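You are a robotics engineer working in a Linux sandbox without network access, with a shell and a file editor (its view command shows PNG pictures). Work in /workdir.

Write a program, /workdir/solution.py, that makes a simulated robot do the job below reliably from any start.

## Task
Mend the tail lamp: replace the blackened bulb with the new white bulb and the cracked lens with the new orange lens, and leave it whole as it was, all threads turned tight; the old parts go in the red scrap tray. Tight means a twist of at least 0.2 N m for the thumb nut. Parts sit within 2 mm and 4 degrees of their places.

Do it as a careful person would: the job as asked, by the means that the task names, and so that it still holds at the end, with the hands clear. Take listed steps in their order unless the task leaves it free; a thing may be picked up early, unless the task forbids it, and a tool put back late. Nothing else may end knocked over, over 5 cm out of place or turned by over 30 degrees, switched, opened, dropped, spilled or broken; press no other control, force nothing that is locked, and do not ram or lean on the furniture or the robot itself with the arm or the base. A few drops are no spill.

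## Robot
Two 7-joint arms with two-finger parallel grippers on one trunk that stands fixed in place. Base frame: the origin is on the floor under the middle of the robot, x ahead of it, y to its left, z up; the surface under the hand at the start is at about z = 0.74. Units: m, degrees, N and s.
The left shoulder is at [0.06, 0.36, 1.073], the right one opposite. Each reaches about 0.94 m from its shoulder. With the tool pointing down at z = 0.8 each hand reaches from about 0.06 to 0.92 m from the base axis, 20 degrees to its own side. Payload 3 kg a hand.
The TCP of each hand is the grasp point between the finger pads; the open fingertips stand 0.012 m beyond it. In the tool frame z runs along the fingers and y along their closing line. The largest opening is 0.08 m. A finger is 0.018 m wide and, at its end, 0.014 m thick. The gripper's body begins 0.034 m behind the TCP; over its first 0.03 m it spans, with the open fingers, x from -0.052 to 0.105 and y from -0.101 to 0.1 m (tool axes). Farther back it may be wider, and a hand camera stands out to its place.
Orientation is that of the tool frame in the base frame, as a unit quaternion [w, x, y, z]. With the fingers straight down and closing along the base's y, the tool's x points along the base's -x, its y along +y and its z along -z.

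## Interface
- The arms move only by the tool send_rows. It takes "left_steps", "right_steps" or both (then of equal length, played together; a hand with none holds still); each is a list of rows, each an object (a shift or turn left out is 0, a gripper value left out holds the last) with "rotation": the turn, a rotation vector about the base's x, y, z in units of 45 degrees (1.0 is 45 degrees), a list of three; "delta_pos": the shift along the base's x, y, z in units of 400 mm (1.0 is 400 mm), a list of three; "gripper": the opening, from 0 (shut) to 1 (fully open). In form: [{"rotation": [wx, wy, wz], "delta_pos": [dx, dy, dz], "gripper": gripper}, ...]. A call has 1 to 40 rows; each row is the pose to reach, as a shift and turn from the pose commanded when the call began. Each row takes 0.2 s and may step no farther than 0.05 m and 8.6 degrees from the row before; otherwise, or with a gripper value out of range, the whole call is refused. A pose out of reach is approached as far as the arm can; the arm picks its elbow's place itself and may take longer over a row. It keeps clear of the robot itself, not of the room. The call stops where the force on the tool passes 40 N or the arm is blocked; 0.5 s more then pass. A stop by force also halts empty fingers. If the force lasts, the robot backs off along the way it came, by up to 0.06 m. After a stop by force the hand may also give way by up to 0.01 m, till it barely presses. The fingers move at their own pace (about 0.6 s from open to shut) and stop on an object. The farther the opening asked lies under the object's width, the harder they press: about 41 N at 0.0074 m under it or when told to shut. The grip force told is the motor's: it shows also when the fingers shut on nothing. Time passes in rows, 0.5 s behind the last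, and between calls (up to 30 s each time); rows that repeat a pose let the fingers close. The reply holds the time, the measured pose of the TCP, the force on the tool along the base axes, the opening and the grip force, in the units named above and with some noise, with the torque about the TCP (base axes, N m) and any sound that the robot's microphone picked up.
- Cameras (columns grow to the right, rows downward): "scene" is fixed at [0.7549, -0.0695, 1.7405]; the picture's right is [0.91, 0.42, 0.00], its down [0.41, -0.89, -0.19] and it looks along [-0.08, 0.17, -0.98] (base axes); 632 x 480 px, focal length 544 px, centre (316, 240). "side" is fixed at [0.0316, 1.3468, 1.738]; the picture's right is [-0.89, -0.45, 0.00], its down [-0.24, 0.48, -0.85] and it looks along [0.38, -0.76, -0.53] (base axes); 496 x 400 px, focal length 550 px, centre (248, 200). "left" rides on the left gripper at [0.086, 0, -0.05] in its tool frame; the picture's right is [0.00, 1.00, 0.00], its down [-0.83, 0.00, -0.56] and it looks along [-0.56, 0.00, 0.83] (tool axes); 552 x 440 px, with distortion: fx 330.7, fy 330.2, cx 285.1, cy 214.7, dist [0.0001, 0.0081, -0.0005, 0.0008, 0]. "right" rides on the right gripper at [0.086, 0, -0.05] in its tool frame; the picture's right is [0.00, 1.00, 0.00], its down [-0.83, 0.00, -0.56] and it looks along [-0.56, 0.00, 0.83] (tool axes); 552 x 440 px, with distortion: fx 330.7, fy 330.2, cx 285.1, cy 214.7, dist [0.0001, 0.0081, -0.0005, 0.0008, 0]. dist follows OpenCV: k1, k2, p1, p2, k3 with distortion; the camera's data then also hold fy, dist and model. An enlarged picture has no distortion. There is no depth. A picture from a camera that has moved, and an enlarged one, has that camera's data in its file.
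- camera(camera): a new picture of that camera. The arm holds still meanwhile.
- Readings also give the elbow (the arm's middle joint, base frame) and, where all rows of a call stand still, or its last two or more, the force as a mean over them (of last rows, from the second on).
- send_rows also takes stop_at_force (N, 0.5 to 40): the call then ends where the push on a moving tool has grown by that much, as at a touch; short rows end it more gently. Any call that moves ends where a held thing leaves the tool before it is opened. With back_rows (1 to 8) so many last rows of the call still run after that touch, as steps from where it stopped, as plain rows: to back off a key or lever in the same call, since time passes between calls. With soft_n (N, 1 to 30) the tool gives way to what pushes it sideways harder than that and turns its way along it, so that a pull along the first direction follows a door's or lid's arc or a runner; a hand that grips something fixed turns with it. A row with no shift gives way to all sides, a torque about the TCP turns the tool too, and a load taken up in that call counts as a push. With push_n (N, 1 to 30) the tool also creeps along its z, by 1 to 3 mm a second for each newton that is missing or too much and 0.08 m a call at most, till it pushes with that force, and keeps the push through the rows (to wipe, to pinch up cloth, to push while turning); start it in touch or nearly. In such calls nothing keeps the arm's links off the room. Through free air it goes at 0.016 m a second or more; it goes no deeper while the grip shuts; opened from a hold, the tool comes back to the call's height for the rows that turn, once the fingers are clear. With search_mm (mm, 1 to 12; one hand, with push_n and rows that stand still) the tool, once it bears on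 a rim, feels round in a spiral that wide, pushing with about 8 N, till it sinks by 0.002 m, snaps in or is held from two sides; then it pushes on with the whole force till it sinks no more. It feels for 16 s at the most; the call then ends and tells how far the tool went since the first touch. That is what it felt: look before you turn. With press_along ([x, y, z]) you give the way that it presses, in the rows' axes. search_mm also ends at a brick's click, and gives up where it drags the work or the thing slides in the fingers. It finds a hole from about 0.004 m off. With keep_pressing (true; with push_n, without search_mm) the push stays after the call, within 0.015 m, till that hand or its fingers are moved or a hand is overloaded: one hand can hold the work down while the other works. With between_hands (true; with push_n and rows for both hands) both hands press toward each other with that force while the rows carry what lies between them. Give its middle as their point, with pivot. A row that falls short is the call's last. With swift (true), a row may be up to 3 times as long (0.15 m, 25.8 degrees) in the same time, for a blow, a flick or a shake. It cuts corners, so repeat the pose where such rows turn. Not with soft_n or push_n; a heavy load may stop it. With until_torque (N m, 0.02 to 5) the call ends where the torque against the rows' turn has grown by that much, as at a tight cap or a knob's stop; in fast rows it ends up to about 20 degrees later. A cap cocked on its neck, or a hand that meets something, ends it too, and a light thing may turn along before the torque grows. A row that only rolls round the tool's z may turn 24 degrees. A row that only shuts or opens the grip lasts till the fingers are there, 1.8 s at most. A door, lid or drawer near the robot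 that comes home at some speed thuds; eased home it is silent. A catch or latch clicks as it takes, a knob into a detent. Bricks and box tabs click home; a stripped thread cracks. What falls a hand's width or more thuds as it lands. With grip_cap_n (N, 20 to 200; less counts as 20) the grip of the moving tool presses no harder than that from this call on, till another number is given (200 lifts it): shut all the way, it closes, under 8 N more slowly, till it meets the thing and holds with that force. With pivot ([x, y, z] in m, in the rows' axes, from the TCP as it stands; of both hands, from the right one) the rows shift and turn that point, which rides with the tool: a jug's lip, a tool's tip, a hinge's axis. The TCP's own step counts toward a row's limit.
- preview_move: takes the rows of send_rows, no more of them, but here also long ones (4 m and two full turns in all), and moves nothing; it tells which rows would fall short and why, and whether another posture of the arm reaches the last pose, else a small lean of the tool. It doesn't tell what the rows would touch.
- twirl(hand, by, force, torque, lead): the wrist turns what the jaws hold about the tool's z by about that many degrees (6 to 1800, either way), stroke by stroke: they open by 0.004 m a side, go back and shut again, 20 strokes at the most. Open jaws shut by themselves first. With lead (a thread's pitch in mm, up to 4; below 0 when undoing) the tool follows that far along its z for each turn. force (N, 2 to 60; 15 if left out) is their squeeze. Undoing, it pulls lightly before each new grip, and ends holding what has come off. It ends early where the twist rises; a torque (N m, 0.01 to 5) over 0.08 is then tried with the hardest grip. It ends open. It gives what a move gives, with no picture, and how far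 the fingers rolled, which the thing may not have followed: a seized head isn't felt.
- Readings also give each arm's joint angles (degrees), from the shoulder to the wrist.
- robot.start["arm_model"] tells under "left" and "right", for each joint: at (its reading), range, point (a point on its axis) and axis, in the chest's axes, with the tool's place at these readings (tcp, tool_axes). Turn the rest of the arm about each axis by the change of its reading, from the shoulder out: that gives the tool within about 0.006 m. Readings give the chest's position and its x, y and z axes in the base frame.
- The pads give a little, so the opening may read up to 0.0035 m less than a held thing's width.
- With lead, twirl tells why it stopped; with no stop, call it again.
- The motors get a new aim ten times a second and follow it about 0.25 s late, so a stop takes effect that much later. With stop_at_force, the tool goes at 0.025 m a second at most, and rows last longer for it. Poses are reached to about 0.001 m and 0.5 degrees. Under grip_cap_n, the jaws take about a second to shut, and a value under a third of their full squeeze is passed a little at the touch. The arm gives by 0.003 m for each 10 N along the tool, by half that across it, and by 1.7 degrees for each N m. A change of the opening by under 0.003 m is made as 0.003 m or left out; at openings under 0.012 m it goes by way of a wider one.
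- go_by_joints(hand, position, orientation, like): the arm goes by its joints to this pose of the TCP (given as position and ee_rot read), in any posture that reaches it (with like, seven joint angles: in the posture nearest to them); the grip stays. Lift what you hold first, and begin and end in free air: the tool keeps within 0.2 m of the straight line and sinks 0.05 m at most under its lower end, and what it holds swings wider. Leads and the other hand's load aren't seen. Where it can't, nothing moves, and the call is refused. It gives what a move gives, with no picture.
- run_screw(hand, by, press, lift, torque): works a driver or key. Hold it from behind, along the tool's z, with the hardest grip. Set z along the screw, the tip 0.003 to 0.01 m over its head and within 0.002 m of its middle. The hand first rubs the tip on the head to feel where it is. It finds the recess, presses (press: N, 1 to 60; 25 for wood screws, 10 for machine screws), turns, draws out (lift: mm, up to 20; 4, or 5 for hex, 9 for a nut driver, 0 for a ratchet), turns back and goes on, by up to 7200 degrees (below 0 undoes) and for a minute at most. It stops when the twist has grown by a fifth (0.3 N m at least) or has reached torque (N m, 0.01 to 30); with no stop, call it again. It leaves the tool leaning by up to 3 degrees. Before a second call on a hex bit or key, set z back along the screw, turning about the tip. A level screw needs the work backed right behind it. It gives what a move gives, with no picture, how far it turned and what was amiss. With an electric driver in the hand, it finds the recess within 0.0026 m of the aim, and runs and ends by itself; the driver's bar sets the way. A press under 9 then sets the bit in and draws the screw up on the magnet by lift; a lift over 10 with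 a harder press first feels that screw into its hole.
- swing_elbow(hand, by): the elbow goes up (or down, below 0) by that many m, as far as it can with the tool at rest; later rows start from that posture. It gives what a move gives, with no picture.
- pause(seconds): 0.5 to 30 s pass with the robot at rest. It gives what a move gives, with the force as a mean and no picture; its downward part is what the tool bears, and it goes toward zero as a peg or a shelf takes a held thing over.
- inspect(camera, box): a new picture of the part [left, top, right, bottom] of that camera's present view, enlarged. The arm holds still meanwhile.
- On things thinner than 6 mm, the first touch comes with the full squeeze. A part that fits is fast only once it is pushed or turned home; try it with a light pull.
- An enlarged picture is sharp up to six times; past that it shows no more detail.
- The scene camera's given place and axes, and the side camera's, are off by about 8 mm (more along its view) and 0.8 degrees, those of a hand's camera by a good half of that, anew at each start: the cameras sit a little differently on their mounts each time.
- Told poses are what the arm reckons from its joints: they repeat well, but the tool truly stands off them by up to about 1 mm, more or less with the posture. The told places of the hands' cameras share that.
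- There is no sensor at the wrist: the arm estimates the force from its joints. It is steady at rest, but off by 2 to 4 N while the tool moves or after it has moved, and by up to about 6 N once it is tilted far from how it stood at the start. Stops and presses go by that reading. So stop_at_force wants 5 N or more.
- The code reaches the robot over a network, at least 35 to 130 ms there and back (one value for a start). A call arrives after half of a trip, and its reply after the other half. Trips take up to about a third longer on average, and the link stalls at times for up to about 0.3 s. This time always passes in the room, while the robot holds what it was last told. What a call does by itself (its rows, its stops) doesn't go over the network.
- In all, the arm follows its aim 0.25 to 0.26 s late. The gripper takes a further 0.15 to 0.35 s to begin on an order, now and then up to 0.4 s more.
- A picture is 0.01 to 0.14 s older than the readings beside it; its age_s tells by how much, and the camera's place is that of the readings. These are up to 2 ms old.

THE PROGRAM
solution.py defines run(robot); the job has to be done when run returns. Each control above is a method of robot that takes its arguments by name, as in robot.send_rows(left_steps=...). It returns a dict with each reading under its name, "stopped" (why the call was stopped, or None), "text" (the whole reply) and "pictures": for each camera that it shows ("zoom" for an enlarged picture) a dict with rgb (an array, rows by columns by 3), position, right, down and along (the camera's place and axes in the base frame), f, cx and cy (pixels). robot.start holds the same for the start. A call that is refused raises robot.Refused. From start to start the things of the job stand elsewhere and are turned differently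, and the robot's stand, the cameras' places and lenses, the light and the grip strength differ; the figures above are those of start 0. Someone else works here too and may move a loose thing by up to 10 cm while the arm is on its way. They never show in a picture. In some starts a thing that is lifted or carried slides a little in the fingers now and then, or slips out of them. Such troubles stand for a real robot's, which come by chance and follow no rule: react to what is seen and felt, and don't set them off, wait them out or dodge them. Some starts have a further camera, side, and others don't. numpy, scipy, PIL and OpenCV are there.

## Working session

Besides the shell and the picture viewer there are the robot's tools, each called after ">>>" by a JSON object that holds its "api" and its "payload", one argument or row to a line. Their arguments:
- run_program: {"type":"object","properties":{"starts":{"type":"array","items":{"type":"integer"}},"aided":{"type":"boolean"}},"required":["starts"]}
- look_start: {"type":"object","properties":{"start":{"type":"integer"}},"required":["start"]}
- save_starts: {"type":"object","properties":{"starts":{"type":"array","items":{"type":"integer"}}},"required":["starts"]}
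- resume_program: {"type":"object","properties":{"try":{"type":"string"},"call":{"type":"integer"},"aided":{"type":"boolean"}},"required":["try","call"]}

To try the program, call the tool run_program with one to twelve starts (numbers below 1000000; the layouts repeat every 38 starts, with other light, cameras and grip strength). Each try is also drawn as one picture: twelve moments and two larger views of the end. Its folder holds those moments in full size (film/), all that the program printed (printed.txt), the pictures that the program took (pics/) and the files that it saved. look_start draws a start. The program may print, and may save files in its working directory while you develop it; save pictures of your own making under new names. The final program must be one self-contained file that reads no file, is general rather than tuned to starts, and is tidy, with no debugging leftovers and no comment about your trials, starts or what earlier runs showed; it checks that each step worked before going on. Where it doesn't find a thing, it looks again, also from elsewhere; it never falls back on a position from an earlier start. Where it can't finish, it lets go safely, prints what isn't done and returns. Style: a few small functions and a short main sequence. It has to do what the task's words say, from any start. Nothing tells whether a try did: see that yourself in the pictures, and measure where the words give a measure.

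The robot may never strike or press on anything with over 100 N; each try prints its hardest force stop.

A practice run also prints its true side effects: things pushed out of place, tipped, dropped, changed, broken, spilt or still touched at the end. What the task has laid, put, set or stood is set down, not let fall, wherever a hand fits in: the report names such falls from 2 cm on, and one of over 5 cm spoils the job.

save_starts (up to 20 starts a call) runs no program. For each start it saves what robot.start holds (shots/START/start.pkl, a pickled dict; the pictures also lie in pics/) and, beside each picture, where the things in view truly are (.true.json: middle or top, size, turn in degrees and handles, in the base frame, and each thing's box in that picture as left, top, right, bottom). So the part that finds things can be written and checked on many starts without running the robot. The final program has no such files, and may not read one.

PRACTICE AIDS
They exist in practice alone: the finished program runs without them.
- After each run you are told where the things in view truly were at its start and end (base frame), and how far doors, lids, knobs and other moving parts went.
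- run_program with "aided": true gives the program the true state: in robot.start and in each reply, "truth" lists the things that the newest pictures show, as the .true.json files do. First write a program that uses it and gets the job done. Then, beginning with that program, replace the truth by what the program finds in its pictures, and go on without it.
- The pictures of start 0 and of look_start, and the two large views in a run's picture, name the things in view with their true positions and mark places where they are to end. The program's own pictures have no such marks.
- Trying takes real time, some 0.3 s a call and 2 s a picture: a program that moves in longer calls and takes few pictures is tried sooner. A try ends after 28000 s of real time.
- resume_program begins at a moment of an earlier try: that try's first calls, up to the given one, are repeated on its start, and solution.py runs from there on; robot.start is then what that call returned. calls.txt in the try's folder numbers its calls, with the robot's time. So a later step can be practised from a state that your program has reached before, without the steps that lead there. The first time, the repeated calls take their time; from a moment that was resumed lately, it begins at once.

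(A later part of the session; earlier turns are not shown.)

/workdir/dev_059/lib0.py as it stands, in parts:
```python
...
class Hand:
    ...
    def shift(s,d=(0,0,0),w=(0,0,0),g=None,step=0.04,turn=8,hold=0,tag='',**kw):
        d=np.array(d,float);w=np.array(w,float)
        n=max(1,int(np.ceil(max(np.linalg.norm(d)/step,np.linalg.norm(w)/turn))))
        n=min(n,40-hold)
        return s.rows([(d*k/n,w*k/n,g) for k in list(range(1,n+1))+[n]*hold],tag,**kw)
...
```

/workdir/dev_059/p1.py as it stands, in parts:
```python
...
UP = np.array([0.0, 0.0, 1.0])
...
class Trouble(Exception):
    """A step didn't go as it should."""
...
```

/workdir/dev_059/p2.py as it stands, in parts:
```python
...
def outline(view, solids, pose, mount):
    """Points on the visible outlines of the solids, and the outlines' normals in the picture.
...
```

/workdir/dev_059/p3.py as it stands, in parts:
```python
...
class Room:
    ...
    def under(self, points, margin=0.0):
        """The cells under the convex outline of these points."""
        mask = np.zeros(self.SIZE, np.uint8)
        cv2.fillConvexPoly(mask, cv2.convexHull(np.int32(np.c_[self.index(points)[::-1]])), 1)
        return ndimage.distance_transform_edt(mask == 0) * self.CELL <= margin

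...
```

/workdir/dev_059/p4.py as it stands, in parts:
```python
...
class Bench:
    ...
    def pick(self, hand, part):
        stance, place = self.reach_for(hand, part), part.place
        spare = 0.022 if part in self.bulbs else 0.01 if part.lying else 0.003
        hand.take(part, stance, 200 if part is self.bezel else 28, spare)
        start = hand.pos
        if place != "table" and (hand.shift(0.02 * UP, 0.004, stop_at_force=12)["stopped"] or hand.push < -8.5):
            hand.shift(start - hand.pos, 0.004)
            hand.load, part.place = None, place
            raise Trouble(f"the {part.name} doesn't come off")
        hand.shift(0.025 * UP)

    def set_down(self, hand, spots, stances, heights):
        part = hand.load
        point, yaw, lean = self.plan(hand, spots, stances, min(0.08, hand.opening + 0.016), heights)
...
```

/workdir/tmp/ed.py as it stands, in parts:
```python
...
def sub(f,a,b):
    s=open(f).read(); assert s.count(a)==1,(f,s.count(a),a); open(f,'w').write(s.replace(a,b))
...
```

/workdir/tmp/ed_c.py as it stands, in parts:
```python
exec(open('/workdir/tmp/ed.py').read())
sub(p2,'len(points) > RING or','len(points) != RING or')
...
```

```bash
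cd /workdir && cat dev/p3.py
```

```text
# ---------------------------------------------------------------- the things

STUD, SOCKET, FINGERTIP = 0.106, -0.062, 0.012
LENSES = (0.0, -SOCKET, SOCKET)
FACE, BEZEL_TOP, LENS_SEAT, LENS_TOP, TRAY_FLOOR = 0.028, 0.038, 0.022, 0.062, 0.004
LAMP_FOOT = frame(0.256, 0.072, 0.0)
LENS_DOME = [(0.0219, 0.024), (0.0206, 0.032), (0.017, 0.037), (0.010, 0.040)]
LENS_SOLIDS = [(lathe([(0.026, 0.0), (0.026, 0.005)]), 0), (lathe([(0.022, 0.005)] + LENS_DOME), 0),
               (ring(0.019, 0.0)[::-1], 1)]
GLOBE = lathe([(0.0128 * np.cos(a), 0.001 + 0.0128 * np.sin(a)) for a in np.linspace(-1.4, 1.4, 15)])
BULB_SOLIDS = [(np.vstack([GLOBE, ring(0.0075, -0.0125)]), 0),
               (lathe([(0.002, -0.031), (0.0075, -0.029), (0.0075, -0.0125)]), 0)]
NUT_HEAD = lathe([(0.0126, 0.0055), (0.0126, 0.0145), (0.012, 0.0153)])
NUT_SOLIDS = [(NUT_HEAD, 0), (lathe([(0.0067, 0.0), (0.0067, 0.0055)]), 0),
              (ring(0.0123, 0.0151), 1), (ring(0.0028, 0.0151), 2),
              (ring(0.0126, 0.0055)[::-1], 1), (ring(0.0067, 0.0)[::-1], 2), (ring(0.0028, 0.0)[::-1], 3)]


def tipped(points, tilt):
    return turn(0, [0, -tilt, 0]).apply(points)


def toppled(solids, middle, tilt, rest=0.0):
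    """Solids tipped over and set on the table, under a point of their axis; and how high that point lies."""
    pieces = [tipped(points - middle * UP, tilt) for points, _ in solids]
    lift = -np.vstack(pieces)[:, 2].min() - rest
    return [(points + lift * UP, layer) for points, (_, layer) in zip(pieces, solids)], lift


def lens_shape(colour, tilt):
    """Upright, on its side or upside down."""
    body = ring(0.0225, 0.04) if tilt == 180 else disc(0.015, 0.022)
    marks = [(colour, body), ("cool", ring(0.04, 0.02)), ("table", ring(0.04, 0.008))]
    return Shape(marks, toppled(LENS_SOLIDS, 0.021, tilt)[0], period=360 * bool(tilt % 180), least=0.3,
                 sure=0.75 if tilt else 0.55, tilt=tilt)


def bulb_shapes(colour, sure):
    """Standing, and lying with its base toward its yaw; the origin is the middle of the globe."""
    globe = [(colour, disc(0.009, 0.0)), ("table", ring(0.02, 0.0))]
    base = [("warm", tipped(grid([0.0], [-0.004, 0.0, 0.004], [-0.028, -0.024, -0.02]), 80))]
    lying = [(tipped(points, 80), 0) for points, _ in BULB_SOLIDS]
    return [Shape(globe, BULB_SOLIDS, least=0.3, sure=sure, rest=0.031),
            Shape(globe, lying, base, 360, least=0.25, sure=sure, rest=0.013, tilt=80)]


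def nut_shape(tilt):
    """Upright, tipped on its rim, on edge or upside down; the origin lies under the middle of its head."""
    rest = 0.003 * bool(tilt)
    solids, lift = toppled(NUT_SOLIDS, 0.0104, tilt, rest)
    marks = [("brass", disc(0.006 if tilt == 90 else 0.0095, lift)), ("table", ring(0.021, 0.008))]
    return Shape(marks, solids, period=360 * bool(tilt % 180), least=0.4, rest=rest, tilt=tilt)


NUTS = [nut_shape(tilt) for tilt in (0, 43, 90, 180)]
OLD_LENS, NEW_LENS = ([lens_shape(colour, tilt) for tilt in (0, 99, 180)] for colour in ("tan", "orange"))
BEZEL = Shape([("thing", ring(0.026, 0.01)), ("table", disc(0.012, 0.01))],
              [(slab(0.24, 0.057, 0.012, 0.0102), 0)] + [(ring(0.023, 0.0102, x), 1) for x in LENSES],
              [("thing", grid([-0.114, -0.094, -0.031, 0.031, 0.094, 0.114], [-0.018, 0.018], [0.01])),
               ("table", np.vstack([disc(0.012, 0.01, SOCKET), disc(0.012, 0.01, -SOCKET)]))],
              180, least=0.25, sure=0.75)
FALLEN_BEZEL = Shape([BEZEL.round_marks[0], ("table", ring(0.045, 0.01))], BEZEL.solids,
                     [BEZEL.turning_marks[0], ("table", np.vstack([disc(0.012, 0.01, x) for x in LENSES]))],
                     180, least=0.08)
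TRAY = Shape([("red", ring(0.048, 0.015))],
             [(np.vstack([slab(0.16, 0.12, 0.008, 0.03), slab(0.156, 0.116, 0.008, 0.002)]), 0)],
             [("red", frame(0.145, 0.105, 0.026)), ("not red", frame(0.185, 0.145, 0.02))], 180, least=0.3)
LAMP = Shape([("red", disc(0.014, 0.052)), ("not red", ring(0.04, 0.04))], [],
             [("pale", disc(0.014, 0.052, -SOCKET)), ("thing", frame(0.23, 0.05, FACE)),
              ("table", frame(0.3, 0.12, 0.015))], 360, least=0.25)


@dataclass(eq=False)
class Part:
    """A loose thing: its shapes, how wide and how high it is gripped, its seat in the lamp, and where it is.

    Its place is "lamp" (in its seat), "astray" (loose on the lamp), "table", "tray", "hand" or "lost"."""
    name: str
    shapes: list
    width: float = 0.0
    grip: float = 0.0
    seat: tuple = (0.0, 0.0, 0.0)
    place: str = "table"
    pose: np.ndarray = None
    shape: Shape = field(init=False)

    def __post_init__(self):
        self.shape = self.shapes[0]

    @property
    def lying(self):
        return self.shape.tilt > 0

    def outline(self):
        return placed(self.shape.points, self.pose)

    def lose(self, near):
        self.place, self.pose = "lost", pose_at(at(near, TABLE), self.pose[3])


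# ---------------------------------------------------------------- moving

class Hand:
    """One arm: its readings, its camera, what it holds, the yaws at which it has just failed, and its moves."""

    def __init__(self, robot, name, readings):
        self.robot, self.name, self.readings = robot, name, readings
        self.side = 1 if name == "left" else -1
        self.shoulder = np.array([0.06, 0.36 * self.side, 1.073])
        self.rest = np.array([0.4, 0.42 * self.side, 1.04])
        self.other, self.gain, self.mount, self.heard, self.missed = None, None, np.zeros(6), "", []
        self.load = self.hang = self.load_turn = self.load_stance = self.load_width = None

    @property
    def pos(self):
        return np.array(self.readings[f"{self.name}_position"])

    @property
    def rot(self):
        return Rotation.from_quat(np.roll(self.readings[f"{self.name}_ee_rot"], -1))

    @property
    def opening(self):
        return self.readings[f"{self.name}_gripper_width"]

    @property
    def push(self):
        return self.readings[f"{self.name}_force"][2]

    @property
    def askew(self):
        return abs(self.readings[f"{self.name}_joint angles"][2])

    @property
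    def stance(self):
        yaw, pitch, _ = (self.rot * attitude(0).inv()).as_euler("ZYX", degrees=True)
        return self.unwound(self.pos, yaw), -pitch

    def bearing(self, points):
        return heading((points[..., :2] - self.shoulder[:2]).T)

    def twist(self, points, yaw):
        """How far this yaw lies from the middle of the wrist's range."""
        return wrap(yaw - self.bearing(points) + 45 * self.side)

    def unwound(self, point, yaw):
        return self.bearing(point) - 45 * self.side + self.twist(point, yaw)

    def along(self, pose):
        """The easier of the two yaws along a long thing."""
        return pose[3] + 180 * (abs(self.twist(pose, pose[3])) > 110)

    def strain(self, points, yaw, lean=0.0):
        """Zero well within the arm's reach and the wrist's turn, one at their ends, and fast growing beyond."""
        along = attitude(yaw, lean).apply(UP)
        flange = points - 0.207 * along - self.shoulder
        deep = flange @ along
        stretch = np.hypot(deep, np.sqrt((flange ** 2).sum(-1) - deep ** 2) - 0.088)
        return np.maximum(0, np.maximum((stretch - 0.66) / 0.052, (abs(self.twist(points, yaw)) - 125) / 28)) ** 4

    def within_reach(self, point, radius=0.75):
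        centre = at(self.shoulder, point[2])
        return centre + (point - centre) * min(1.0, radius / apart(point, centre))

    def load_solids(self, grown=1.12):
        if self.load is None:
            return []
        return [self.load_turn.apply(points) * grown + self.hang for points, _ in self.load.shape.solids]

    def over_spot(self, rot):
        """Where the TCP stands, from the spot on which the load touches down."""
        if self.load is None:
            return np.zeros(3)
        return -at(rot.apply(self.hang), rot.apply(np.vstack([self.hang, *self.load_solids(1.0)]))[:, 2].min())

    def picture(self):
        return self.robot.camera(camera=self.name)["pictures"][self.name]

    def send(self, rows, **options):
        """Plays rows of (shift, turn, opening); a stop that wasn't asked for, or a lost load, is trouble."""
        steps = [{"delta_pos": (np.array(shift) / 0.4).tolist(), "rotation": (np.array(spin) / 45).tolist(),
                  **({} if opening is None else {"gripper": float(np.clip(opening / 0.08, 0, 1))})}
                 for shift, spin, opening in rows]
        try:
            reply = self.robot.send_rows(**{f"{self.name}_steps": steps}, **options)
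        except self.robot.Refused as refusal:
            raise Trouble(f"a move was refused: {refusal}")
        self.readings.update(reply)
        self.heard += str(reply.get("heard") or "")
        if self.load and ("left the tool" in (reply["stopped"] or "") or self.opening < self.load_width - 0.008):
            lost, self.load = self.load, None
            lost.lose(self.pos)
            with suppress(Trouble):
                self.grip(self.load_width + 0.016)
            raise Trouble(f"the {lost.name} slipped out of the fingers")
        if reply["stopped"] and not {"stop_at_force", "until_torque", "push_n"} & set(options):
            raise Trouble(f"the {self.name} hand was stopped: {reply['stopped']}")
        return reply

    def way(self, point, yaw, lean, step):
        return subdivided(np.array([[*self.pos, *self.stance], [*point, self.unwound(point, yaw), lean]]), step)

    def follow(self, way, opening=None, **options):
        """Goes along a way; tells whether it was stopped by a touch."""
        point, rot = self.pos, self.rot
        for first in range(1, len(way), 22):
            poses = [(row[:3], attitude(*row[3:])) for row in way[first:first + 22]]
            rows = [(p - point, (r * rot.inv()).as_rotvec(degrees=True), opening) for p, r in poses]
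            if self.send(rows, **options)["stopped"]:
                return True
            point, rot = poses[-1]
        return False

    def go(self, point, yaw, lean=0.0, step=0.04, **options):
        return self.follow(self.way(point, yaw, lean, step), **options)

    def stands_at(self, point, yaw, lean):
        askance = np.degrees((attitude(yaw, lean) * self.rot.inv()).magnitude())
        return np.linalg.norm(point - self.pos) < 0.006 and askance < 2

    def settle(self, point, yaw, lean=0.0):
        for _ in range(3):
            if np.linalg.norm(point - self.pos) > 0.0004 or abs(wrap(yaw - self.stance[0])) > 0.4:
                self.go(point, yaw, lean)

    def shift(self, by, step=0.03, hold=0, spin=np.zeros(3), **options):
        count = int(max(np.linalg.norm(by) / step, np.linalg.norm(spin) / 6)) + 1
        parts = np.minimum(np.arange(1, count + hold + 1) / count, 1)
        return self.send([(by * part, spin * part, None) for part in parts], **options)

    def touch_down(self, depth):
        """Goes down slowly till it meets something."""
        self.shift(-depth * UP, 0.002, stop_at_force=5)

    def feel_for(self, level, margin, beyond=0.008):
        """Feels down for a level, anew if it is stopped too high; returns how far over the level it ends."""
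        for _ in range(2):
            if self.pos[2] > level + margin:
                self.touch_down(self.pos[2] - level + beyond)
        return self.pos[2] - level

    def wriggle(self, yaw):
        """Bears lightly on what it touches and feels round in circles, to and fro, outward and in again."""
        circles = [0.004 * np.sin(np.pi * k / 88) * unit(45 * abs(k % 16 - 8)) - 0.003 * UP for k in range(89)]
        self.follow(np.array([[*(self.pos + offset), yaw, 0.0] for offset in circles]))

    def press(self, force, step):
        """Bears down step by step till it pushes so much harder, or something snaps; returns the push gained."""
        before = self.push
        for _ in range(14):
            if self.push < before + force and "snap" not in self.heard:
                self.shift(-step * UP, hold=1)
        return self.push - before

    def grip(self, opening, **options):
        return self.send([(np.zeros(3), np.zeros(3), opening)], **options)

    def clasp(self, name, width, squeeze, spare=0.003):
        self.grip(0.0, grip_cap_n=squeeze)
        if not -0.003 < self.opening - width < spare:
            raise Trouble(f"the fingers didn't close on the {name}")

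    def take(self, part, stance, squeeze=28, spare=0.003):
        try:
            self.clasp(part.name, part.width, squeeze, spare)
        except Trouble:
            part.lose(part.pose)
            raise
        self.carry(part, stance, part.width)
        self.hang[1] = 0.0

    def carry(self, part, stance, width):
        self.load, self.load_stance, self.load_width, part.place = part, stance, width, "hand"
        self.hang, self.load_turn = self.rot.inv().apply(part.pose[:3] - self.pos), self.rot.inv() * turn(part.pose[3])

    def lifts_freely(self, *heights):
        """Goes up by stages; tells whether nothing held it back or hung on."""
        level, before = self.pos[2], self.push
        for height in heights:
            self.shift(height * UP, 0.004, hold=2)
            if self.pos[2] < level + 0.003 or self.push < before - 4:
                return False
        return True

    def check_hold(self, picture):
        """Measures how the load hangs in the fingers; returns how far it is turned from the tool's yaw."""
        part, thought = self.load, pose_at(self.pos + self.rot.apply(self.hang), self.stance[0])
        view, slack = View(self, picture, see_load=True), [0.002, 0.002, 0.004, bool(part.shape.period), 2, 2]
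        pose, _, matched = fit([view], part.shape.solids, thought, slack, reaches=(24, 16, 12, 8, 5, 3, 2, 2))
        if matched < part.shape.sure - 0.3:
            raise Trouble(f"the {part.name} isn't held by its middle")
        if matched < 0.45:
            return 0.0
        self.hang = self.rot.inv().apply(placed(-part.shape.rest * UP, pose) + part.shape.rest * UP - self.pos)
        if thought[2] - pose[2] > 0.003 or np.hypot(*pose[4:]) > 4:
            raise Trouble(f"the {part.name} has slid in the fingers")
        return pose[3] - thought[3]

    def let_go(self, by=0.016):
        self.load = None
        self.grip(min(0.08, self.opening + by))

    def back_off(self, by=0.045):
        unroll = (attitude(*self.stance) * self.rot.inv()).as_rotvec(degrees=True)
        self.shift(by * (0.6 * UP - 0.4 * self.rot.apply(UP)), spin=unroll)

    def retire(self):
        """Goes to its place of rest, and there brings an elbow that has strayed upright again."""
        if apart(self.pos, self.rest) > 0.05:
            homeward = self.pos + 0.06 * (self.rest - self.pos) / apart(self.rest, self.pos)
            self.go(at(homeward, max(self.pos[2], 0.95)), *self.stance)
            self.go(self.rest, 0.0, opening=0.08)
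        if self.askew > 15:
            with suppress(self.robot.Refused):
                self.readings.update(self.robot.go_by_joints(hand=self.name, position=self.rest.tolist(),
                                                             orientation=[0, 0, 1, 0], like=[0, -35, 0, 156, 0, 58, 0]))


def hand_points(opening):
    """Points on the fingers, the gripper's body, its camera and the wrist, in the tool frame."""
    across = np.linspace(-0.101, 0.101, 15)
    return np.vstack([grid([-0.009, 0.009], np.outer([1, -1], [opening / 2, opening / 2 + 0.014]).ravel(), [FINGERTIP]),
                      grid([-0.034, -0.017, 0, 0.017, 0.034], across, [-0.034]),
                      grid([-0.052, 0.052], across, [-0.064]),
                      grid([0.068, 0.086, 0.105], [-0.02, 0, 0.02], [-0.034]),
                      ring(0.06, -0.12), ring(0.075, -0.2)])


# ---------------------------------------------------------------- the table

class Room:
    """Which cells of the table have been seen bare."""
    CELL, CORNER, SIZE = 0.005, np.array([0.15, -0.65]), (210, 300)

    def __init__(self):
        xs, ys = (corner + self.CELL * np.arange(size) for corner, size in zip(self.CORNER, self.SIZE))
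        self.cells = grid(xs, ys, [TABLE]).reshape(*self.SIZE, 3)
        self.bare = np.zeros(self.SIZE, bool)

    def index(self, points):
        cells = np.rint((points[..., :2] - self.CORNER) / self.CELL).astype(int)
        return tuple(np.moveaxis(np.clip(cells, 0, np.array(self.SIZE) - 1), -1, 0))

    def note(self, views, afresh=False):
        bare = self.bare & (not afresh)
        for view in views:
            seen = view.colours["table"][view.index(view.pixels(self.cells))]
            bare |= ndimage.binary_closing(ndimage.binary_opening(seen))
        patches, count = ndimage.label(bare)
        if count:
            self.bare = patches == np.bincount(patches[bare]).argmax()

    @property
    def inland(self):
        """How far each cell lies behind the table's near edge."""
        return self.cells[..., 0] - (np.percentile(self.cells[self.bare][:, 0], 1) if self.bare.any() else np.inf)

    def leaflet(self, known):
        """Heights of the leaflet: a wide covered area behind the table's near edge, which slopes back."""
        covered_area = ~self.bare & ~known & (self.inland > 0.2)
        wide = ndimage.distance_transform_edt(covered_area) * self.CELL > 0.085
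        area = covered_area & (ndimage.distance_transform_edt(~wide) * self.CELL < 0.125)
        return np.minimum(2.1 * self.CELL * np.cumsum(area, 0), 0.27) * area

    def under(self, points, margin=0.0):
        """The cells under the convex outline of these points."""
        mask = np.zeros(self.SIZE, np.uint8)
        cv2.fillConvexPoly(mask, cv2.convexHull(np.int32(np.c_[self.index(points)[::-1]])), 1)
        return ndimage.distance_transform_edt(mask == 0) * self.CELL <= margin

    def depths(self, heights, points):
        """How deep each point lies in what stands on the table; below zero over it."""
        return heights[self.index(points)] + TABLE - points[..., 2]

    def overlap(self, heights, points):
        return np.maximum(self.depths(heights, points) - 0.001, 0).sum(-1)
```

```bash
cd /workdir && sed -n 268,305p dev/p4.py; cat dev/x7.py; cat tmp/opt.py; cat tmp/ed.py
```

```text
        for view, height in product(views, (0.005, 0.025)):
            rough = find([view], FALLEN_BEZEL, last, 0.12, TABLE + height)
            for x in LENSES if rough is not None else ():
                yield [view], pose_at(placed([x, 0, 0], rough), either_way(rough[3], last[3]))
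        lamp = pose_at(self.lamp, either_way(self.lamp[3], last[3]))
        on_lamp = [(lamp, 0.0, FACE, 0), *((lamp, -0.0003 * roll, 0.047, roll) for roll in range(-45, 46, 15))]
        for foot, side, z, roll in [*on_lamp, *product([last], (0.0, -0.015, 0.015), (0.016, 0.055), (0, -35, 35))]:
            yield views, np.r_[placed([0, side, z], foot), foot[3], roll * unit(foot[3])[:2]]

    def search_askew(self, part):
        """Looks from two sides for the bezel, however it lies; returns the best match and its pose."""
        hand, slack, best = self.left, [0.01, 0.01, 0.01, 6, 8, 8], (0.0, None)
        views = [self.look_down(hand, part.pose, hand.along(self.lamp) + angle, 0.97) for angle in (-50, 50)]
        for first_views, pose in self.landings(views, part.pose):
            for seen in (first_views, views, views):
                pose, _, matched = fit(seen, BEZEL.solids, pose, slack, reaches=(24, 16, 12, 8, 5, 3, 2, 2))
                best = (matched, pose) if matched > best[0] and seen is views else best
            if best[0] > 0.9:
                break
        return best

    def observe(self, hand, part):
        """A close look at a part; tells whether it lies where it was thought to."""
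        if part.place == "astray":
            return True
        view, before, shape = self.look(hand), part.pose, part.shape
        if part.place == "lamp":
            if not self.track(view):
                self.see_lamp(hand)
            part.pose = self.seat_of(part)
        elif not (self.measure([view], part, before, 0.015) or self.measure([view], part, before)):
            self.locate(hand, part)
            return False
        return part.shape is shape and in_place(part.pose, before, 0.006, 12 if shape.period else 360)

    # ------------------------------------------------------------ taking and laying

    def grips(self, hand, part):

_send7 = Hand.send
def send7(self, rows, **o):
    if 'rng' not in _S:
        p = np.array(self.robot.start['pictures']['left']['position']) if 'left' in self.robot.start.get('pictures', {}) else np.zeros(3)
        _S['rng'] = np.random.default_rng(int(abs(p).sum() * 1e5) % 99991 + _S.get('seed', 0)); _S['dropped'] = set(); _S['ep'] = {}
        _S['chance'] = 0.0 if any(np.linalg.norm(p - q) < 0.002 for q in _S.get('plain', [])) else _S.get('chance', 0.7)
    if self.load is None:
        _S['ep'].pop(self.name, None); return _send7(self, rows, **o)
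    rng, key = _S['rng'], (self.load, _S['step'])
    if self.name not in _S['ep']:
        _S['ep'][self.name] = rng.uniform(0.02, 0.3) if key not in _S['dropped'] and rng.random() < _S['chance'] else 9.0
        if _S['ep'][self.name] == 9.0: _S['dropped'].add(key)
    far = np.cumsum(np.linalg.norm(np.diff([np.zeros(3)] + [r[0] for r in rows], axis=0), axis=1))
    if far[-1] < _S['ep'][self.name] or o:
        _S['ep'][self.name] -= far[-1]; return _send7(self, rows, **o)
    k = int(np.searchsorted(far, _S['ep'][self.name])); _S['ep'].pop(self.name); _S['dropped'].add(key)
    lost, self.load, wide = self.load, None, min(0.08, self.opening + 0.008)
    cut = list(rows[:k]) + [(r[0], r[1], wide) for r in rows[k:k + 2]]
    cut += cut[-1:] * 2
    try: _send7(self, cut)
    except Trouble: pass
    lost.lose(self.pos); _send7(self, [(np.zeros(3), np.zeros(3), self.load_width + 0.016)])
    print('dropped', lost.name, self.pos, turn(-_S['bench'].lamp[3]).apply(self.pos - _S['bench'].lamp[:3]), '#%d' % _S['n'])
    raise Trouble('DROP')
Hand.send = send7
for _name in ('search_lamp', 'search_askew'):
    def _wrap(f, _name=_name):
        def g(self, part):
            r = f(self, part); tn = _TN.get(part.name, part.name); t = _S['truth'].get(tn) or min(_S['truth'].get('nuts') or [dict(centre=[0,0,0], yaw=0, tilt=0)], key=lambda t: apart(t['centre'], part.pose))
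            print('SEARCHED', _name, part.name, round(r[0], 2), r[1], 'true', t['centre'], t['yaw'], t['tilt'], '#%d' % _S['n']); return r
        return g
    setattr(Bench, _name, _wrap(getattr(Bench, _name)))
_bs = best_slide
def best_slide(bench, heights, drawback):
    g = _bs(bench, heights, drawback); print('   slide', _sys._getframe(1).f_code.co_name, bench.lamp, '->', g); return g
_print7 = print
def print(*a, **k):
    if isinstance(a[0], str) and a[0].endswith('DROP'): return _print7(' ' + a[0])
    _print7(*a, **k)
_bh = Bench.best_hold
def best_hold(self, hand, part):
    r = _bh(self, hand, part); print('HOLD', r, part.pose); return r
Bench.best_hold = best_hold
_S['chance'] = 0.85
p1,p2,p3,p4,p5,dbg=['/workdir/dev/%s.py'%k for k in ('p1','p2','p3','p4','p5','dbg')]
def sub(f,a,b):
    s=open(f).read(); assert s.count(a)==1,(f,s.count(a),a); open(f,'w').write(s.replace(a,b))
def between(f,a,b,new):
    s=open(f).read(); i=s.index(a); j=s.index(b,i) if b else len(s); open(f,'w').write(s[:i]+new+s[j:])
```

```bash
cd /workdir && cat dev/p1.py dev/p2.py
```

```text
"""Mends the tail lamp: new bulb and new lens in, the old ones into the scrap tray."""
from contextlib import suppress
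from dataclasses import dataclass, field
from itertools import product

import cv2
import numpy as np
from scipy import ndimage
from scipy.spatial.transform import Rotation

UP = np.array([0.0, 0.0, 1.0])
TABLE = 0.74
TABLE_RGB = np.array([96.0, 114.0, 130.0])
RING = 32


class Trouble(Exception):
    """A step didn't go as it should."""


# ---------------------------------------------------------------- geometry

def unit(degrees):
    return np.array([np.cos(np.radians(degrees)), np.sin(np.radians(degrees)), 0.0])


def heading(vector):
    return np.degrees(np.arctan2(vector[1], vector[0]))


def wrap(degrees):
    return (degrees + 180) % 360 - 180


def either_way(yaw, near):
    """This yaw or its opposite, whichever lies nearer."""
    return near + wrap(2 * (yaw - near)) / 2


def at(point, z):
    return np.array([point[0], point[1], z])


def apart(a, b):
    return np.hypot(a[0] - b[0], a[1] - b[1])


def away_from(spots, places, distance):
    for place in places:
        spots = spots[apart(spots.T, place) > distance]
    return spots


def turn(yaw, tilt=(0, 0, 0)):
    """A turn about the vertical, then a tilt (a level rotation vector), both in degrees."""
    return Rotation.from_rotvec(tilt, degrees=True) * Rotation.from_euler("z", yaw, degrees=True)


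def attitude(yaw, lean=0.0):
    """The tool pointing down and leaning toward the heading yaw; its camera is on the opposite side."""
    return Rotation.from_euler("yz", [180 - lean, yaw], degrees=True)


def placed(points, pose):
    """Points of a thing at its pose: x, y, z of its foot, yaw, tilt about x and about y."""
    return turn(pose[3], [*pose[4:], 0]).apply(points) + pose[:3]


def pose_at(point, yaw=0.0):
    return np.array([*point[:3], yaw, 0.0, 0.0])


def in_place(pose, goal, distance=0.012, angle=6):
    return apart(pose, goal) < distance and abs(wrap(pose[3] - goal[3])) < angle


def ring(radius, z, x=0.0, count=RING):
    angles = np.linspace(0, 2 * np.pi, count, endpoint=False)
    return np.c_[x + radius * np.cos(angles), radius * np.sin(angles), np.full(count, z)]


def disc(radius, z, x=0.0):
    return np.vstack([ring(radius, z, x, 12), ring(radius * 0.6, z, x, 8)])


def lathe(profile, x=0.0):
    return np.vstack([ring(radius, z, x) for radius, z in profile])


def slab(length, width, corner, *heights):
    arc = ring(corner, 0.0, count=24)[:7] + [length / 2 - corner, width / 2 - corner, 0]
    rim = np.vstack([arc * [x, y, 1] for x in (1, -1) for y in (1, -1)])
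    return np.vstack([rim + z * UP for z in heights])


def grid(xs, ys, zs):
    return np.stack(np.meshgrid(xs, ys, zs, indexing="ij"), -1).reshape(-1, 3)


def frame(length, width, z):
    xs, ys = np.linspace(-length / 2, length / 2, 9), np.linspace(-width / 2, width / 2, 5)
    return np.vstack([grid(xs, ys[[0, -1]], [z]), grid(xs[[0, -1]], ys[1:-1], [z])])


def subdivided(corners, step):
    """A way through these poses (x, y, z, yaw, lean) in steps that the arm accepts."""
    legs = [corners[:1]]
    for start, end in zip(corners, corners[1:]):
        count = max(np.linalg.norm((end - start)[:3]) / step, np.linalg.norm((end - start)[3:]) / 7.5)
        legs.append(np.linspace(start, end, int(np.ceil(count)) + 1)[1:])
    return np.vstack(legs)


# ---------------------------------------------------------------- seeing

def finger_solids(opening):
    """Both fingers as convex pieces in the tool frame."""
    sections = [(0.0125, -0.001, 0.0150), (-0.011, -0.001, 0.0165), (-0.012, 0.004, 0.0185), (-0.045, 0.012, 0.034)]
    cuts = [grid([-0.0105, 0.0105], [opening / 2 + inner, opening / 2 + outer], [z]) for z, inner, outer in sections]
    return [np.vstack(cuts[k:k + 2]) * [1, side, 1] for side in (1, -1) for k in (0, 2)]


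def colour_masks(rgb):
    hue, saturation, value = cv2.split(cv2.cvtColor(rgb / 255, cv2.COLOR_RGB2HSV))
    hue = wrap(hue)
    blueness = (rgb[..., 2] - rgb[..., 0]) / (rgb[..., 2] + rgb[..., 0] + 8)
    table = (blueness > 0.07) & (blueness < 0.27) & (abs(hue + 152) < 25) & (value > 0.16)
    warm = (hue > 17) & (hue < 65) & (saturation > 0.33)
    orange = warm & (hue < 34) & (saturation > 0.68)
    red = (abs(hue) < 15) & (saturation > 0.35)
    return {"table": table, "thing": ~table, "warm": warm, "cool": ~warm, "red": red, "not red": ~red,
            "orange": orange, "tan": warm & ~orange, "brass": warm & (hue > 37),
            "pale": (saturation < 0.17) & (value > 0.36) & ~table, "dark": (value < 0.3) & (saturation < 0.35) & ~table}


class View:
    """One picture of a hand's camera, undistorted and balanced on the table's colour."""

    def __init__(self, hand, picture, see_load=False):
        self.hand, self.tool, self.tcp = hand, hand.rot, hand.pos
        self.axes = np.array([picture["right"], picture["down"], picture["along"]], float)
        self.place = np.array(picture["position"], float)
        self.focal = np.array([picture["f"], picture.get("fy", picture["f"])])
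        self.centre = np.array([picture["cx"], picture["cy"]])
        matrix = np.vstack([np.c_[np.diag(self.focal), self.centre], UP])
        maps = cv2.initUndistortRectifyMap(matrix, np.array(picture.get("dist", [0.0] * 5)), None, matrix,
                                           picture["rgb"].shape[1::-1], cv2.CV_32FC1)
        rgb = cv2.remap(np.float32(picture["rgb"]), *maps, cv2.INTER_LINEAR, borderMode=cv2.BORDER_REPLICATE)
        if hand.gain is None:
            hand.gain = table_gain(rgb)
        rgb = cv2.GaussianBlur(np.float32(rgb * hand.gain), (0, 0), 0.8)
        self.shades = rgb @ np.float32([[0.2, 1, 0], [0.2, -1, 1], [0.2, 0, -1]])
        clear = np.ones(rgb.shape[:2], np.uint8)
        for solid in finger_solids(hand.opening) + ([] if see_load else hand.load_solids()):
            corners = self.pixels(self.tool.apply(solid) + self.tcp)
            cv2.fillConvexPoly(clear, cv2.convexHull(np.int32(corners)), 0)
        margin = 5 if hand.mount.any() else 35
        self.clear = np.pad(cv2.erode(clear, np.ones((margin, margin), np.uint8))[4:-4, 4:-4], 4) > 0
        self.colours = {name: mask & self.clear for name, mask in colour_masks(rgb).items()}

    def pixels(self, points, mount=None):
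        mount = self.hand.mount if mount is None else mount
        axes = Rotation.from_rotvec(mount[3:], degrees=True).as_matrix()
        local = ((points - self.place) @ self.axes.T - mount[:3]) @ axes
        return local[..., :2] / np.maximum(local[..., 2:], 0.005) * self.focal + self.centre

    def index(self, pixels):
        last = np.array(self.clear.shape[::-1]) - 1
        columns, rows = np.moveaxis(np.clip(np.rint(pixels), 0, last).astype(int), -1, 0)
        return rows, columns


def table_gain(rgb):
    middle = rgb[100:300, 100:450].reshape(-1, 3)
    blueness = (middle[:, 2] + 4) / (middle[:, 0] + 4)
    return TABLE_RGB / np.median(middle[blueness >= np.percentile(blueness, 50)], 0)


def share(views, colour, points):
    """How much of each set of points (last two axes) shows this colour; hidden points count little."""
    hits = seen = 0
    for view in views:
        index = view.index(view.pixels(points))
        hits, seen = hits + view.colours[colour][index].sum(-1), seen + view.clear[index].sum(-1)
    return hits / np.maximum(seen, 0.6 * points.shape[-2])


@dataclass(eq=False)
class Shape:
    """How a thing looks: colour marks to find it by, and convex solids with their layers to fit it by.

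    Least and sure are the shares of the marks and of the outline that have to match. Rest is the height of its
    origin over the table; tilt is how far it has tipped over, with its lower end toward its yaw."""
    round_marks: list
    solids: list
    turning_marks: list = ()
    period: int = 0
    least: float = 0.45
    sure: float = 0.55
    rest: float = 0.0
    tilt: float = 0.0

    @property
    def points(self):
        return np.vstack([np.zeros(3), *(points for points, _ in self.solids)])


def sifted(views, marks, spots, scores, least, yaw=0.0):
    for colour, points in marks:
        scores = scores * share(views, colour, spots[:, None] + turn(yaw).apply(points))
        spots, scores = spots[scores > least], scores[scores > least]
    return spots, scores


def find(views, shape, near=None, radius=0.13, floor=TABLE, taken=()):
    """The pose at which the shape's marks best match the pictures, away from places that are taken; or None."""
    low, high = ([0.3, -0.5], [1.05, 0.75]) if near is None else (near[:2] - radius, near[:2] + radius)
    spots = grid(*(np.arange(a, b, 0.003) for a, b in zip(low, high)), [floor + shape.rest])
    colour, points = shape.round_marks[0]
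    spots = away_from(spots[share(views, colour, spots[:, None] + points[::7]) > 0], taken, 0.018)
    candidates = sifted(views, shape.round_marks, spots, 1.0, shape.least)
    best, pose = shape.least, None
    for yaw in range(0, shape.period + 1, 4):
        spots, scores = sifted(views, shape.turning_marks, *candidates, 0.95 * best, yaw)
        if len(spots) and scores.max() > best:
            best, top = scores.max(), spots[scores.argmax()]
            pose = pose_at(spots[(scores > 0.95 * best) & (np.linalg.norm(spots - top, axis=1) < 0.03)].mean(0), yaw)
    return pose


def outline(view, solids, pose, mount):
    """Points on the visible outlines of the solids, and the outlines' normals in the picture.

    A single ring is a face, which shows only from the side where it runs anticlockwise."""
    hulls = []
    for points, layer in solids:
        pixels = np.float32(view.pixels(placed(points, pose), mount))
        if len(points) != RING or cv2.contourArea(pixels, True) < 0:
            order = cv2.convexHull(pixels, returnPoints=False)[:, 0]
            hulls.append((points[order], pixels[order], layer))
    found, normals = [], []
    for points, pixels, layer in hulls:
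        sides = np.roll(pixels, -1, 0) - pixels
        lengths = np.linalg.norm(sides, axis=1) + 1e-9
        ends = np.r_[0, np.cumsum(lengths)]
        stations = np.interp(np.arange(0, ends[-1] - 0.01, max(4, ends[-1] / 400)), ends, np.arange(len(ends)))
        k, part = stations.astype(int), stations[:, None] % 1
        samples = points[k] + part * (np.roll(points, -1, 0) - points)[k]
        spots = view.pixels(placed(samples, pose), mount)
        keep = view.clear[view.index(spots)]
        for other_points, other, other_layer in hulls:
            if other_points is not points and other_layer >= layer:
                keep &= ~covered(other, spots)
        found.append(samples[keep])
        normals.append((sides[:, ::-1] * [1, -1] / lengths[:, None])[k][keep])
    return np.vstack(found), np.vstack(normals)


def covered(hull, spots, margin=2.0):
    sides = np.roll(hull, -1, 0) - hull
    outward = sides[:, ::-1] * [1, -1] / (np.linalg.norm(sides, axis=1, keepdims=True) + 1e-9)
    return (spots @ outward.T - (hull * outward).sum(1) < margin).all(1)


def edges(view, spots, normals, reach):
    """The clearest colour edge within reach pixels along each normal, and how clear it is."""
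    steps = np.arange(-reach - 1, reach + 1.1, 0.5)
    lines = np.float32(spots[:, None] + normals[:, None] * steps[:, None])
    shades = cv2.remap(view.shades, lines[..., 0], lines[..., 1], cv2.INTER_LINEAR, borderMode=cv2.BORDER_REPLICATE)
    slope = np.linalg.norm(shades[:, 2:] - shades[:, :-2], axis=2) * view.clear[view.index(lines[:, 1:-1])]
    before, middle, after, steps = slope[:, :-2], slope[:, 1:-1], slope[:, 2:], steps[2:-2]
    peaks = middle * (middle >= before) * (middle > after) * (before * after > 0)
    pick = np.arange(len(spots)), (peaks * np.exp(-(steps / reach) ** 2)).argmax(1)
    offset = steps[pick[1]] + 0.25 * (after - before)[pick] / np.maximum((2 * middle - before - after)[pick], 1e-3)
    return spots + normals * np.clip(offset, -reach, reach)[:, None], np.clip((peaks[pick] - 1.5) / 5, 0, 1)


def fit(views, solids, pose, slack, mount_slack=(0,) * 6, reaches=(12, 8, 5, 3, 2, 2)):
    """Moves the pose, and the camera's mount if allowed, till the outlines lie on edges.

    Returns the pose, the mount and the share of the outline that found an edge."""
    start = np.r_[pose, views[0].hand.mount]
    slack = np.r_[slack, mount_slack]
    basis = np.diag(slack)[slack > 0]
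    moved, matched = np.zeros(len(basis)), 0.0
    for reach in reaches:
        now, pairs = start + moved @ basis, []
        for view in views:
            points, normals = outline(view, solids, now[:6], now[6:])
            if len(points):
                pairs.append((view, points, normals,
                              *edges(view, view.pixels(placed(points, now[:6]), now[6:]), normals, reach)))
        if sum(len(pair[1]) for pair in pairs) < 12:
            break
        clarity = np.concatenate([pair[4] for pair in pairs])

        def misses(change):
            state = start + change @ basis
            return np.concatenate([((view.pixels(placed(points, state[:6]), state[6:]) - found) * normals).sum(1)
                                   for view, points, normals, found, _ in pairs])

        miss = misses(moved)
        slopes = np.array([misses(moved + 0.01 * step) - miss for step in np.eye(len(basis))]).T / 0.01
        step = np.zeros(len(basis))
        for _ in range(6):
            weights = 0.2 * clarity / (1 + ((miss + slopes @ step) / (0.35 * reach)) ** 2)
            step = -np.linalg.solve(slopes.T * weights @ slopes + np.eye(len(basis)), slopes.T * weights @ miss + moved)
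        moved = moved + step
        matched = np.mean((abs(miss + slopes @ step) < 1.2) & (clarity > 0.3))
    result = start + moved @ basis
    return result[:6], result[6:], matched


def best_fit(views, shape, pose):
    """Fits from the pose, and from round it while that doesn't match well; returns the best pose and its match."""
    slack = [0.004, 0.004, 0, 6 * bool(shape.period), 0, 0]
    starts = [pose] + [pose + pose_at(0.004 * unit(angle)) for angle in range(0, 360, 90)]
    if shape.period and not shape.turning_marks:
        tries = [fit(views, shape.solids, pose_at(pose, yaw), [0.006, 0.006, 0, 20, 0, 0], reaches=(24, 16, 8, 5, 3, 2))
                 for yaw in range(0, 360, 30)]
        starts = [max(tries, key=lambda result: result[2])[0]]
    best = pose, 0.0
    for reaches in ((12, 8, 5, 3, 2, 2), (6, 4, 3, 2, 2)):
        for start in starts:
            if best[1] < 0.8:
                fine, _, matched = fit(views, shape.solids, start, slack, reaches=reaches)
                best = (fine, matched) if matched > best[1] + 0.03 else best
        starts = [best[0] + pose_at(0.003 * unit(angle)) for angle in range(0, 360, 45)]
    return best
```

```bash
cd /workdir && python3 - <<'EOF'
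exec(open('/workdir/tmp/ed.py').read())
sub(p4, '''            raise Trouble(f"the {part.name} doesn't come off")
        hand.shift(0.025 * UP)
''', '''            raise Trouble(f"the {part.name} doesn't come off")
        if place == "table":
            self.room.bare |= self.room.under(part.outline(), 0.012)
        hand.shift(0.025 * UP)
''')
EOF
sed -n 262,278p dev/p4.py; cat tmp/t_all.py; ls; ls runs 2>/dev/null | tail -5
```

```text
            best[1][3] = max(self.lamp[3] + np.arange(0, 360, 10),
                             key=lambda yaw: share(views, colour, placed(marks, pose_at(best[1], yaw))))
        return best

    def landings(self, views, last):
        """Where the fallen bezel may lie, each with the pictures to fit it by first: as seen, or leaning on a thing."""
        for view, height in product(views, (0.005, 0.025)):
            rough = find([view], FALLEN_BEZEL, last, 0.12, TABLE + height)
            for x in LENSES if rough is not None else ():
                yield [view], pose_at(placed([x, 0, 0], rough), either_way(rough[3], last[3]))
        lamp = pose_at(self.lamp, either_way(self.lamp[3], last[3]))
        on_lamp = [(lamp, 0.0, FACE, 0), *((lamp, -0.0003 * roll, 0.047, roll) for roll in range(-45, 46, 15))]
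        for foot, side, z, roll in [*on_lamp, *product([last], (0.0, -0.015, 0.015), (0.016, 0.055), (0, -35, 35))]:
            yield views, np.r_[placed([0, side, z], foot), foot[3], roll * unit(foot[3])[:2]]

    def search_askew(self, part):
        """Looks from two sides for the bezel, however it lies; returns the best match and its pose."""
import sys,re,time,glob; sys.path.insert(0,'tmp')
from lv import *
from multiprocessing import Pool
def one(s):
    m=M(); out=[]
    txt=open('runs/%s/log.txt'%s).read()
    ev=re.findall(r'SEARCHED (search_\w+) bezel ([\d.]+).*#(\d+)',txt)
    ns=[(int(n),k) for i,(k,sc,n) in enumerate(ev) if k=='search_askew' or float(sc)>=0.62]
    L=entries(s); seen=set()
    for n,k in ns:
        ls=[l for l in L if l['n']<=n][-2:]
        t=[x for l in ls for x in true(l,'chrome bezel')]
        key=t and (tuple(np.round(t[-1]['centre'],2)),t[-1]['tilt']//5)
        if not t or key in seen: continue
        seen.add(key)
        bs=[bench(m,l) for l in ls]; b=bs[0][0]; vs=iter([x[2] for x in bs])
        b.look_down=lambda *a,**k: next(vs)
        t0=time.time(); r=b.search_askew(b.bezel)
        c=m.placed([0,0,0.005],r[1]); tt=t[-1]['tilt']; tt=min(tt,180-tt)
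        out.append('%s %d %s score %.2f err %.1f tilt %.0f true %d z %.3f  %.1fs'%(s,n,k[7:],r[0],1000*np.linalg.norm(c-t[-1]['centre']),np.hypot(*r[1][4:]),tt,t[-1]['centre'][2],time.time()-t0))
    return out
runs=[x.split('/')[-1] for p in sys.argv[1:] for x in sorted(glob.glob('runs/%s_*'%p))]
with Pool(4) as P:
    for o in P.map(one,runs): print('\n'.join(o))
clean_v1.py
clean_v2.py
clean_v3.py
dev
dev_034
dev_040
dev_047
dev_050
dev_053
dev_057
dev_058
dev_059
mk.sh
pics
res.sh
runs
shots
solution.py
start0
tmp
059_start2303
059_start2306
059_start2309
059_start2312
059_start2315
```

```bash
cd /workdir && ./mk.sh dev/dbg.py dev/x7.py tmp/opt.py && cat res.sh
```

```text
1757 solution.py
#!/bin/sh
# res.sh RUN STEP [LAST] [DROP]
cd /workdir; f=$(ls runs/$1/state_$(printf %02d $2)_*.pkl | tail -1); n=$(basename $f .pkl | cut -d_ -f3)
python3 -c "
print('_S[\"resume\"] =',repr(open('$f','rb').read())); print('_S[\"resume_call\"] =',$n); print('_S[\"last\"] =',${3:-99}); print('_S[\"drop\"] =',${4:-None}); print('_S[\"dropped\"] = set()')" > tmp/res.py
./mk.sh dev/dbg.py dev/x3.py tmp/res.py; echo "resume $1 at call $n"
```

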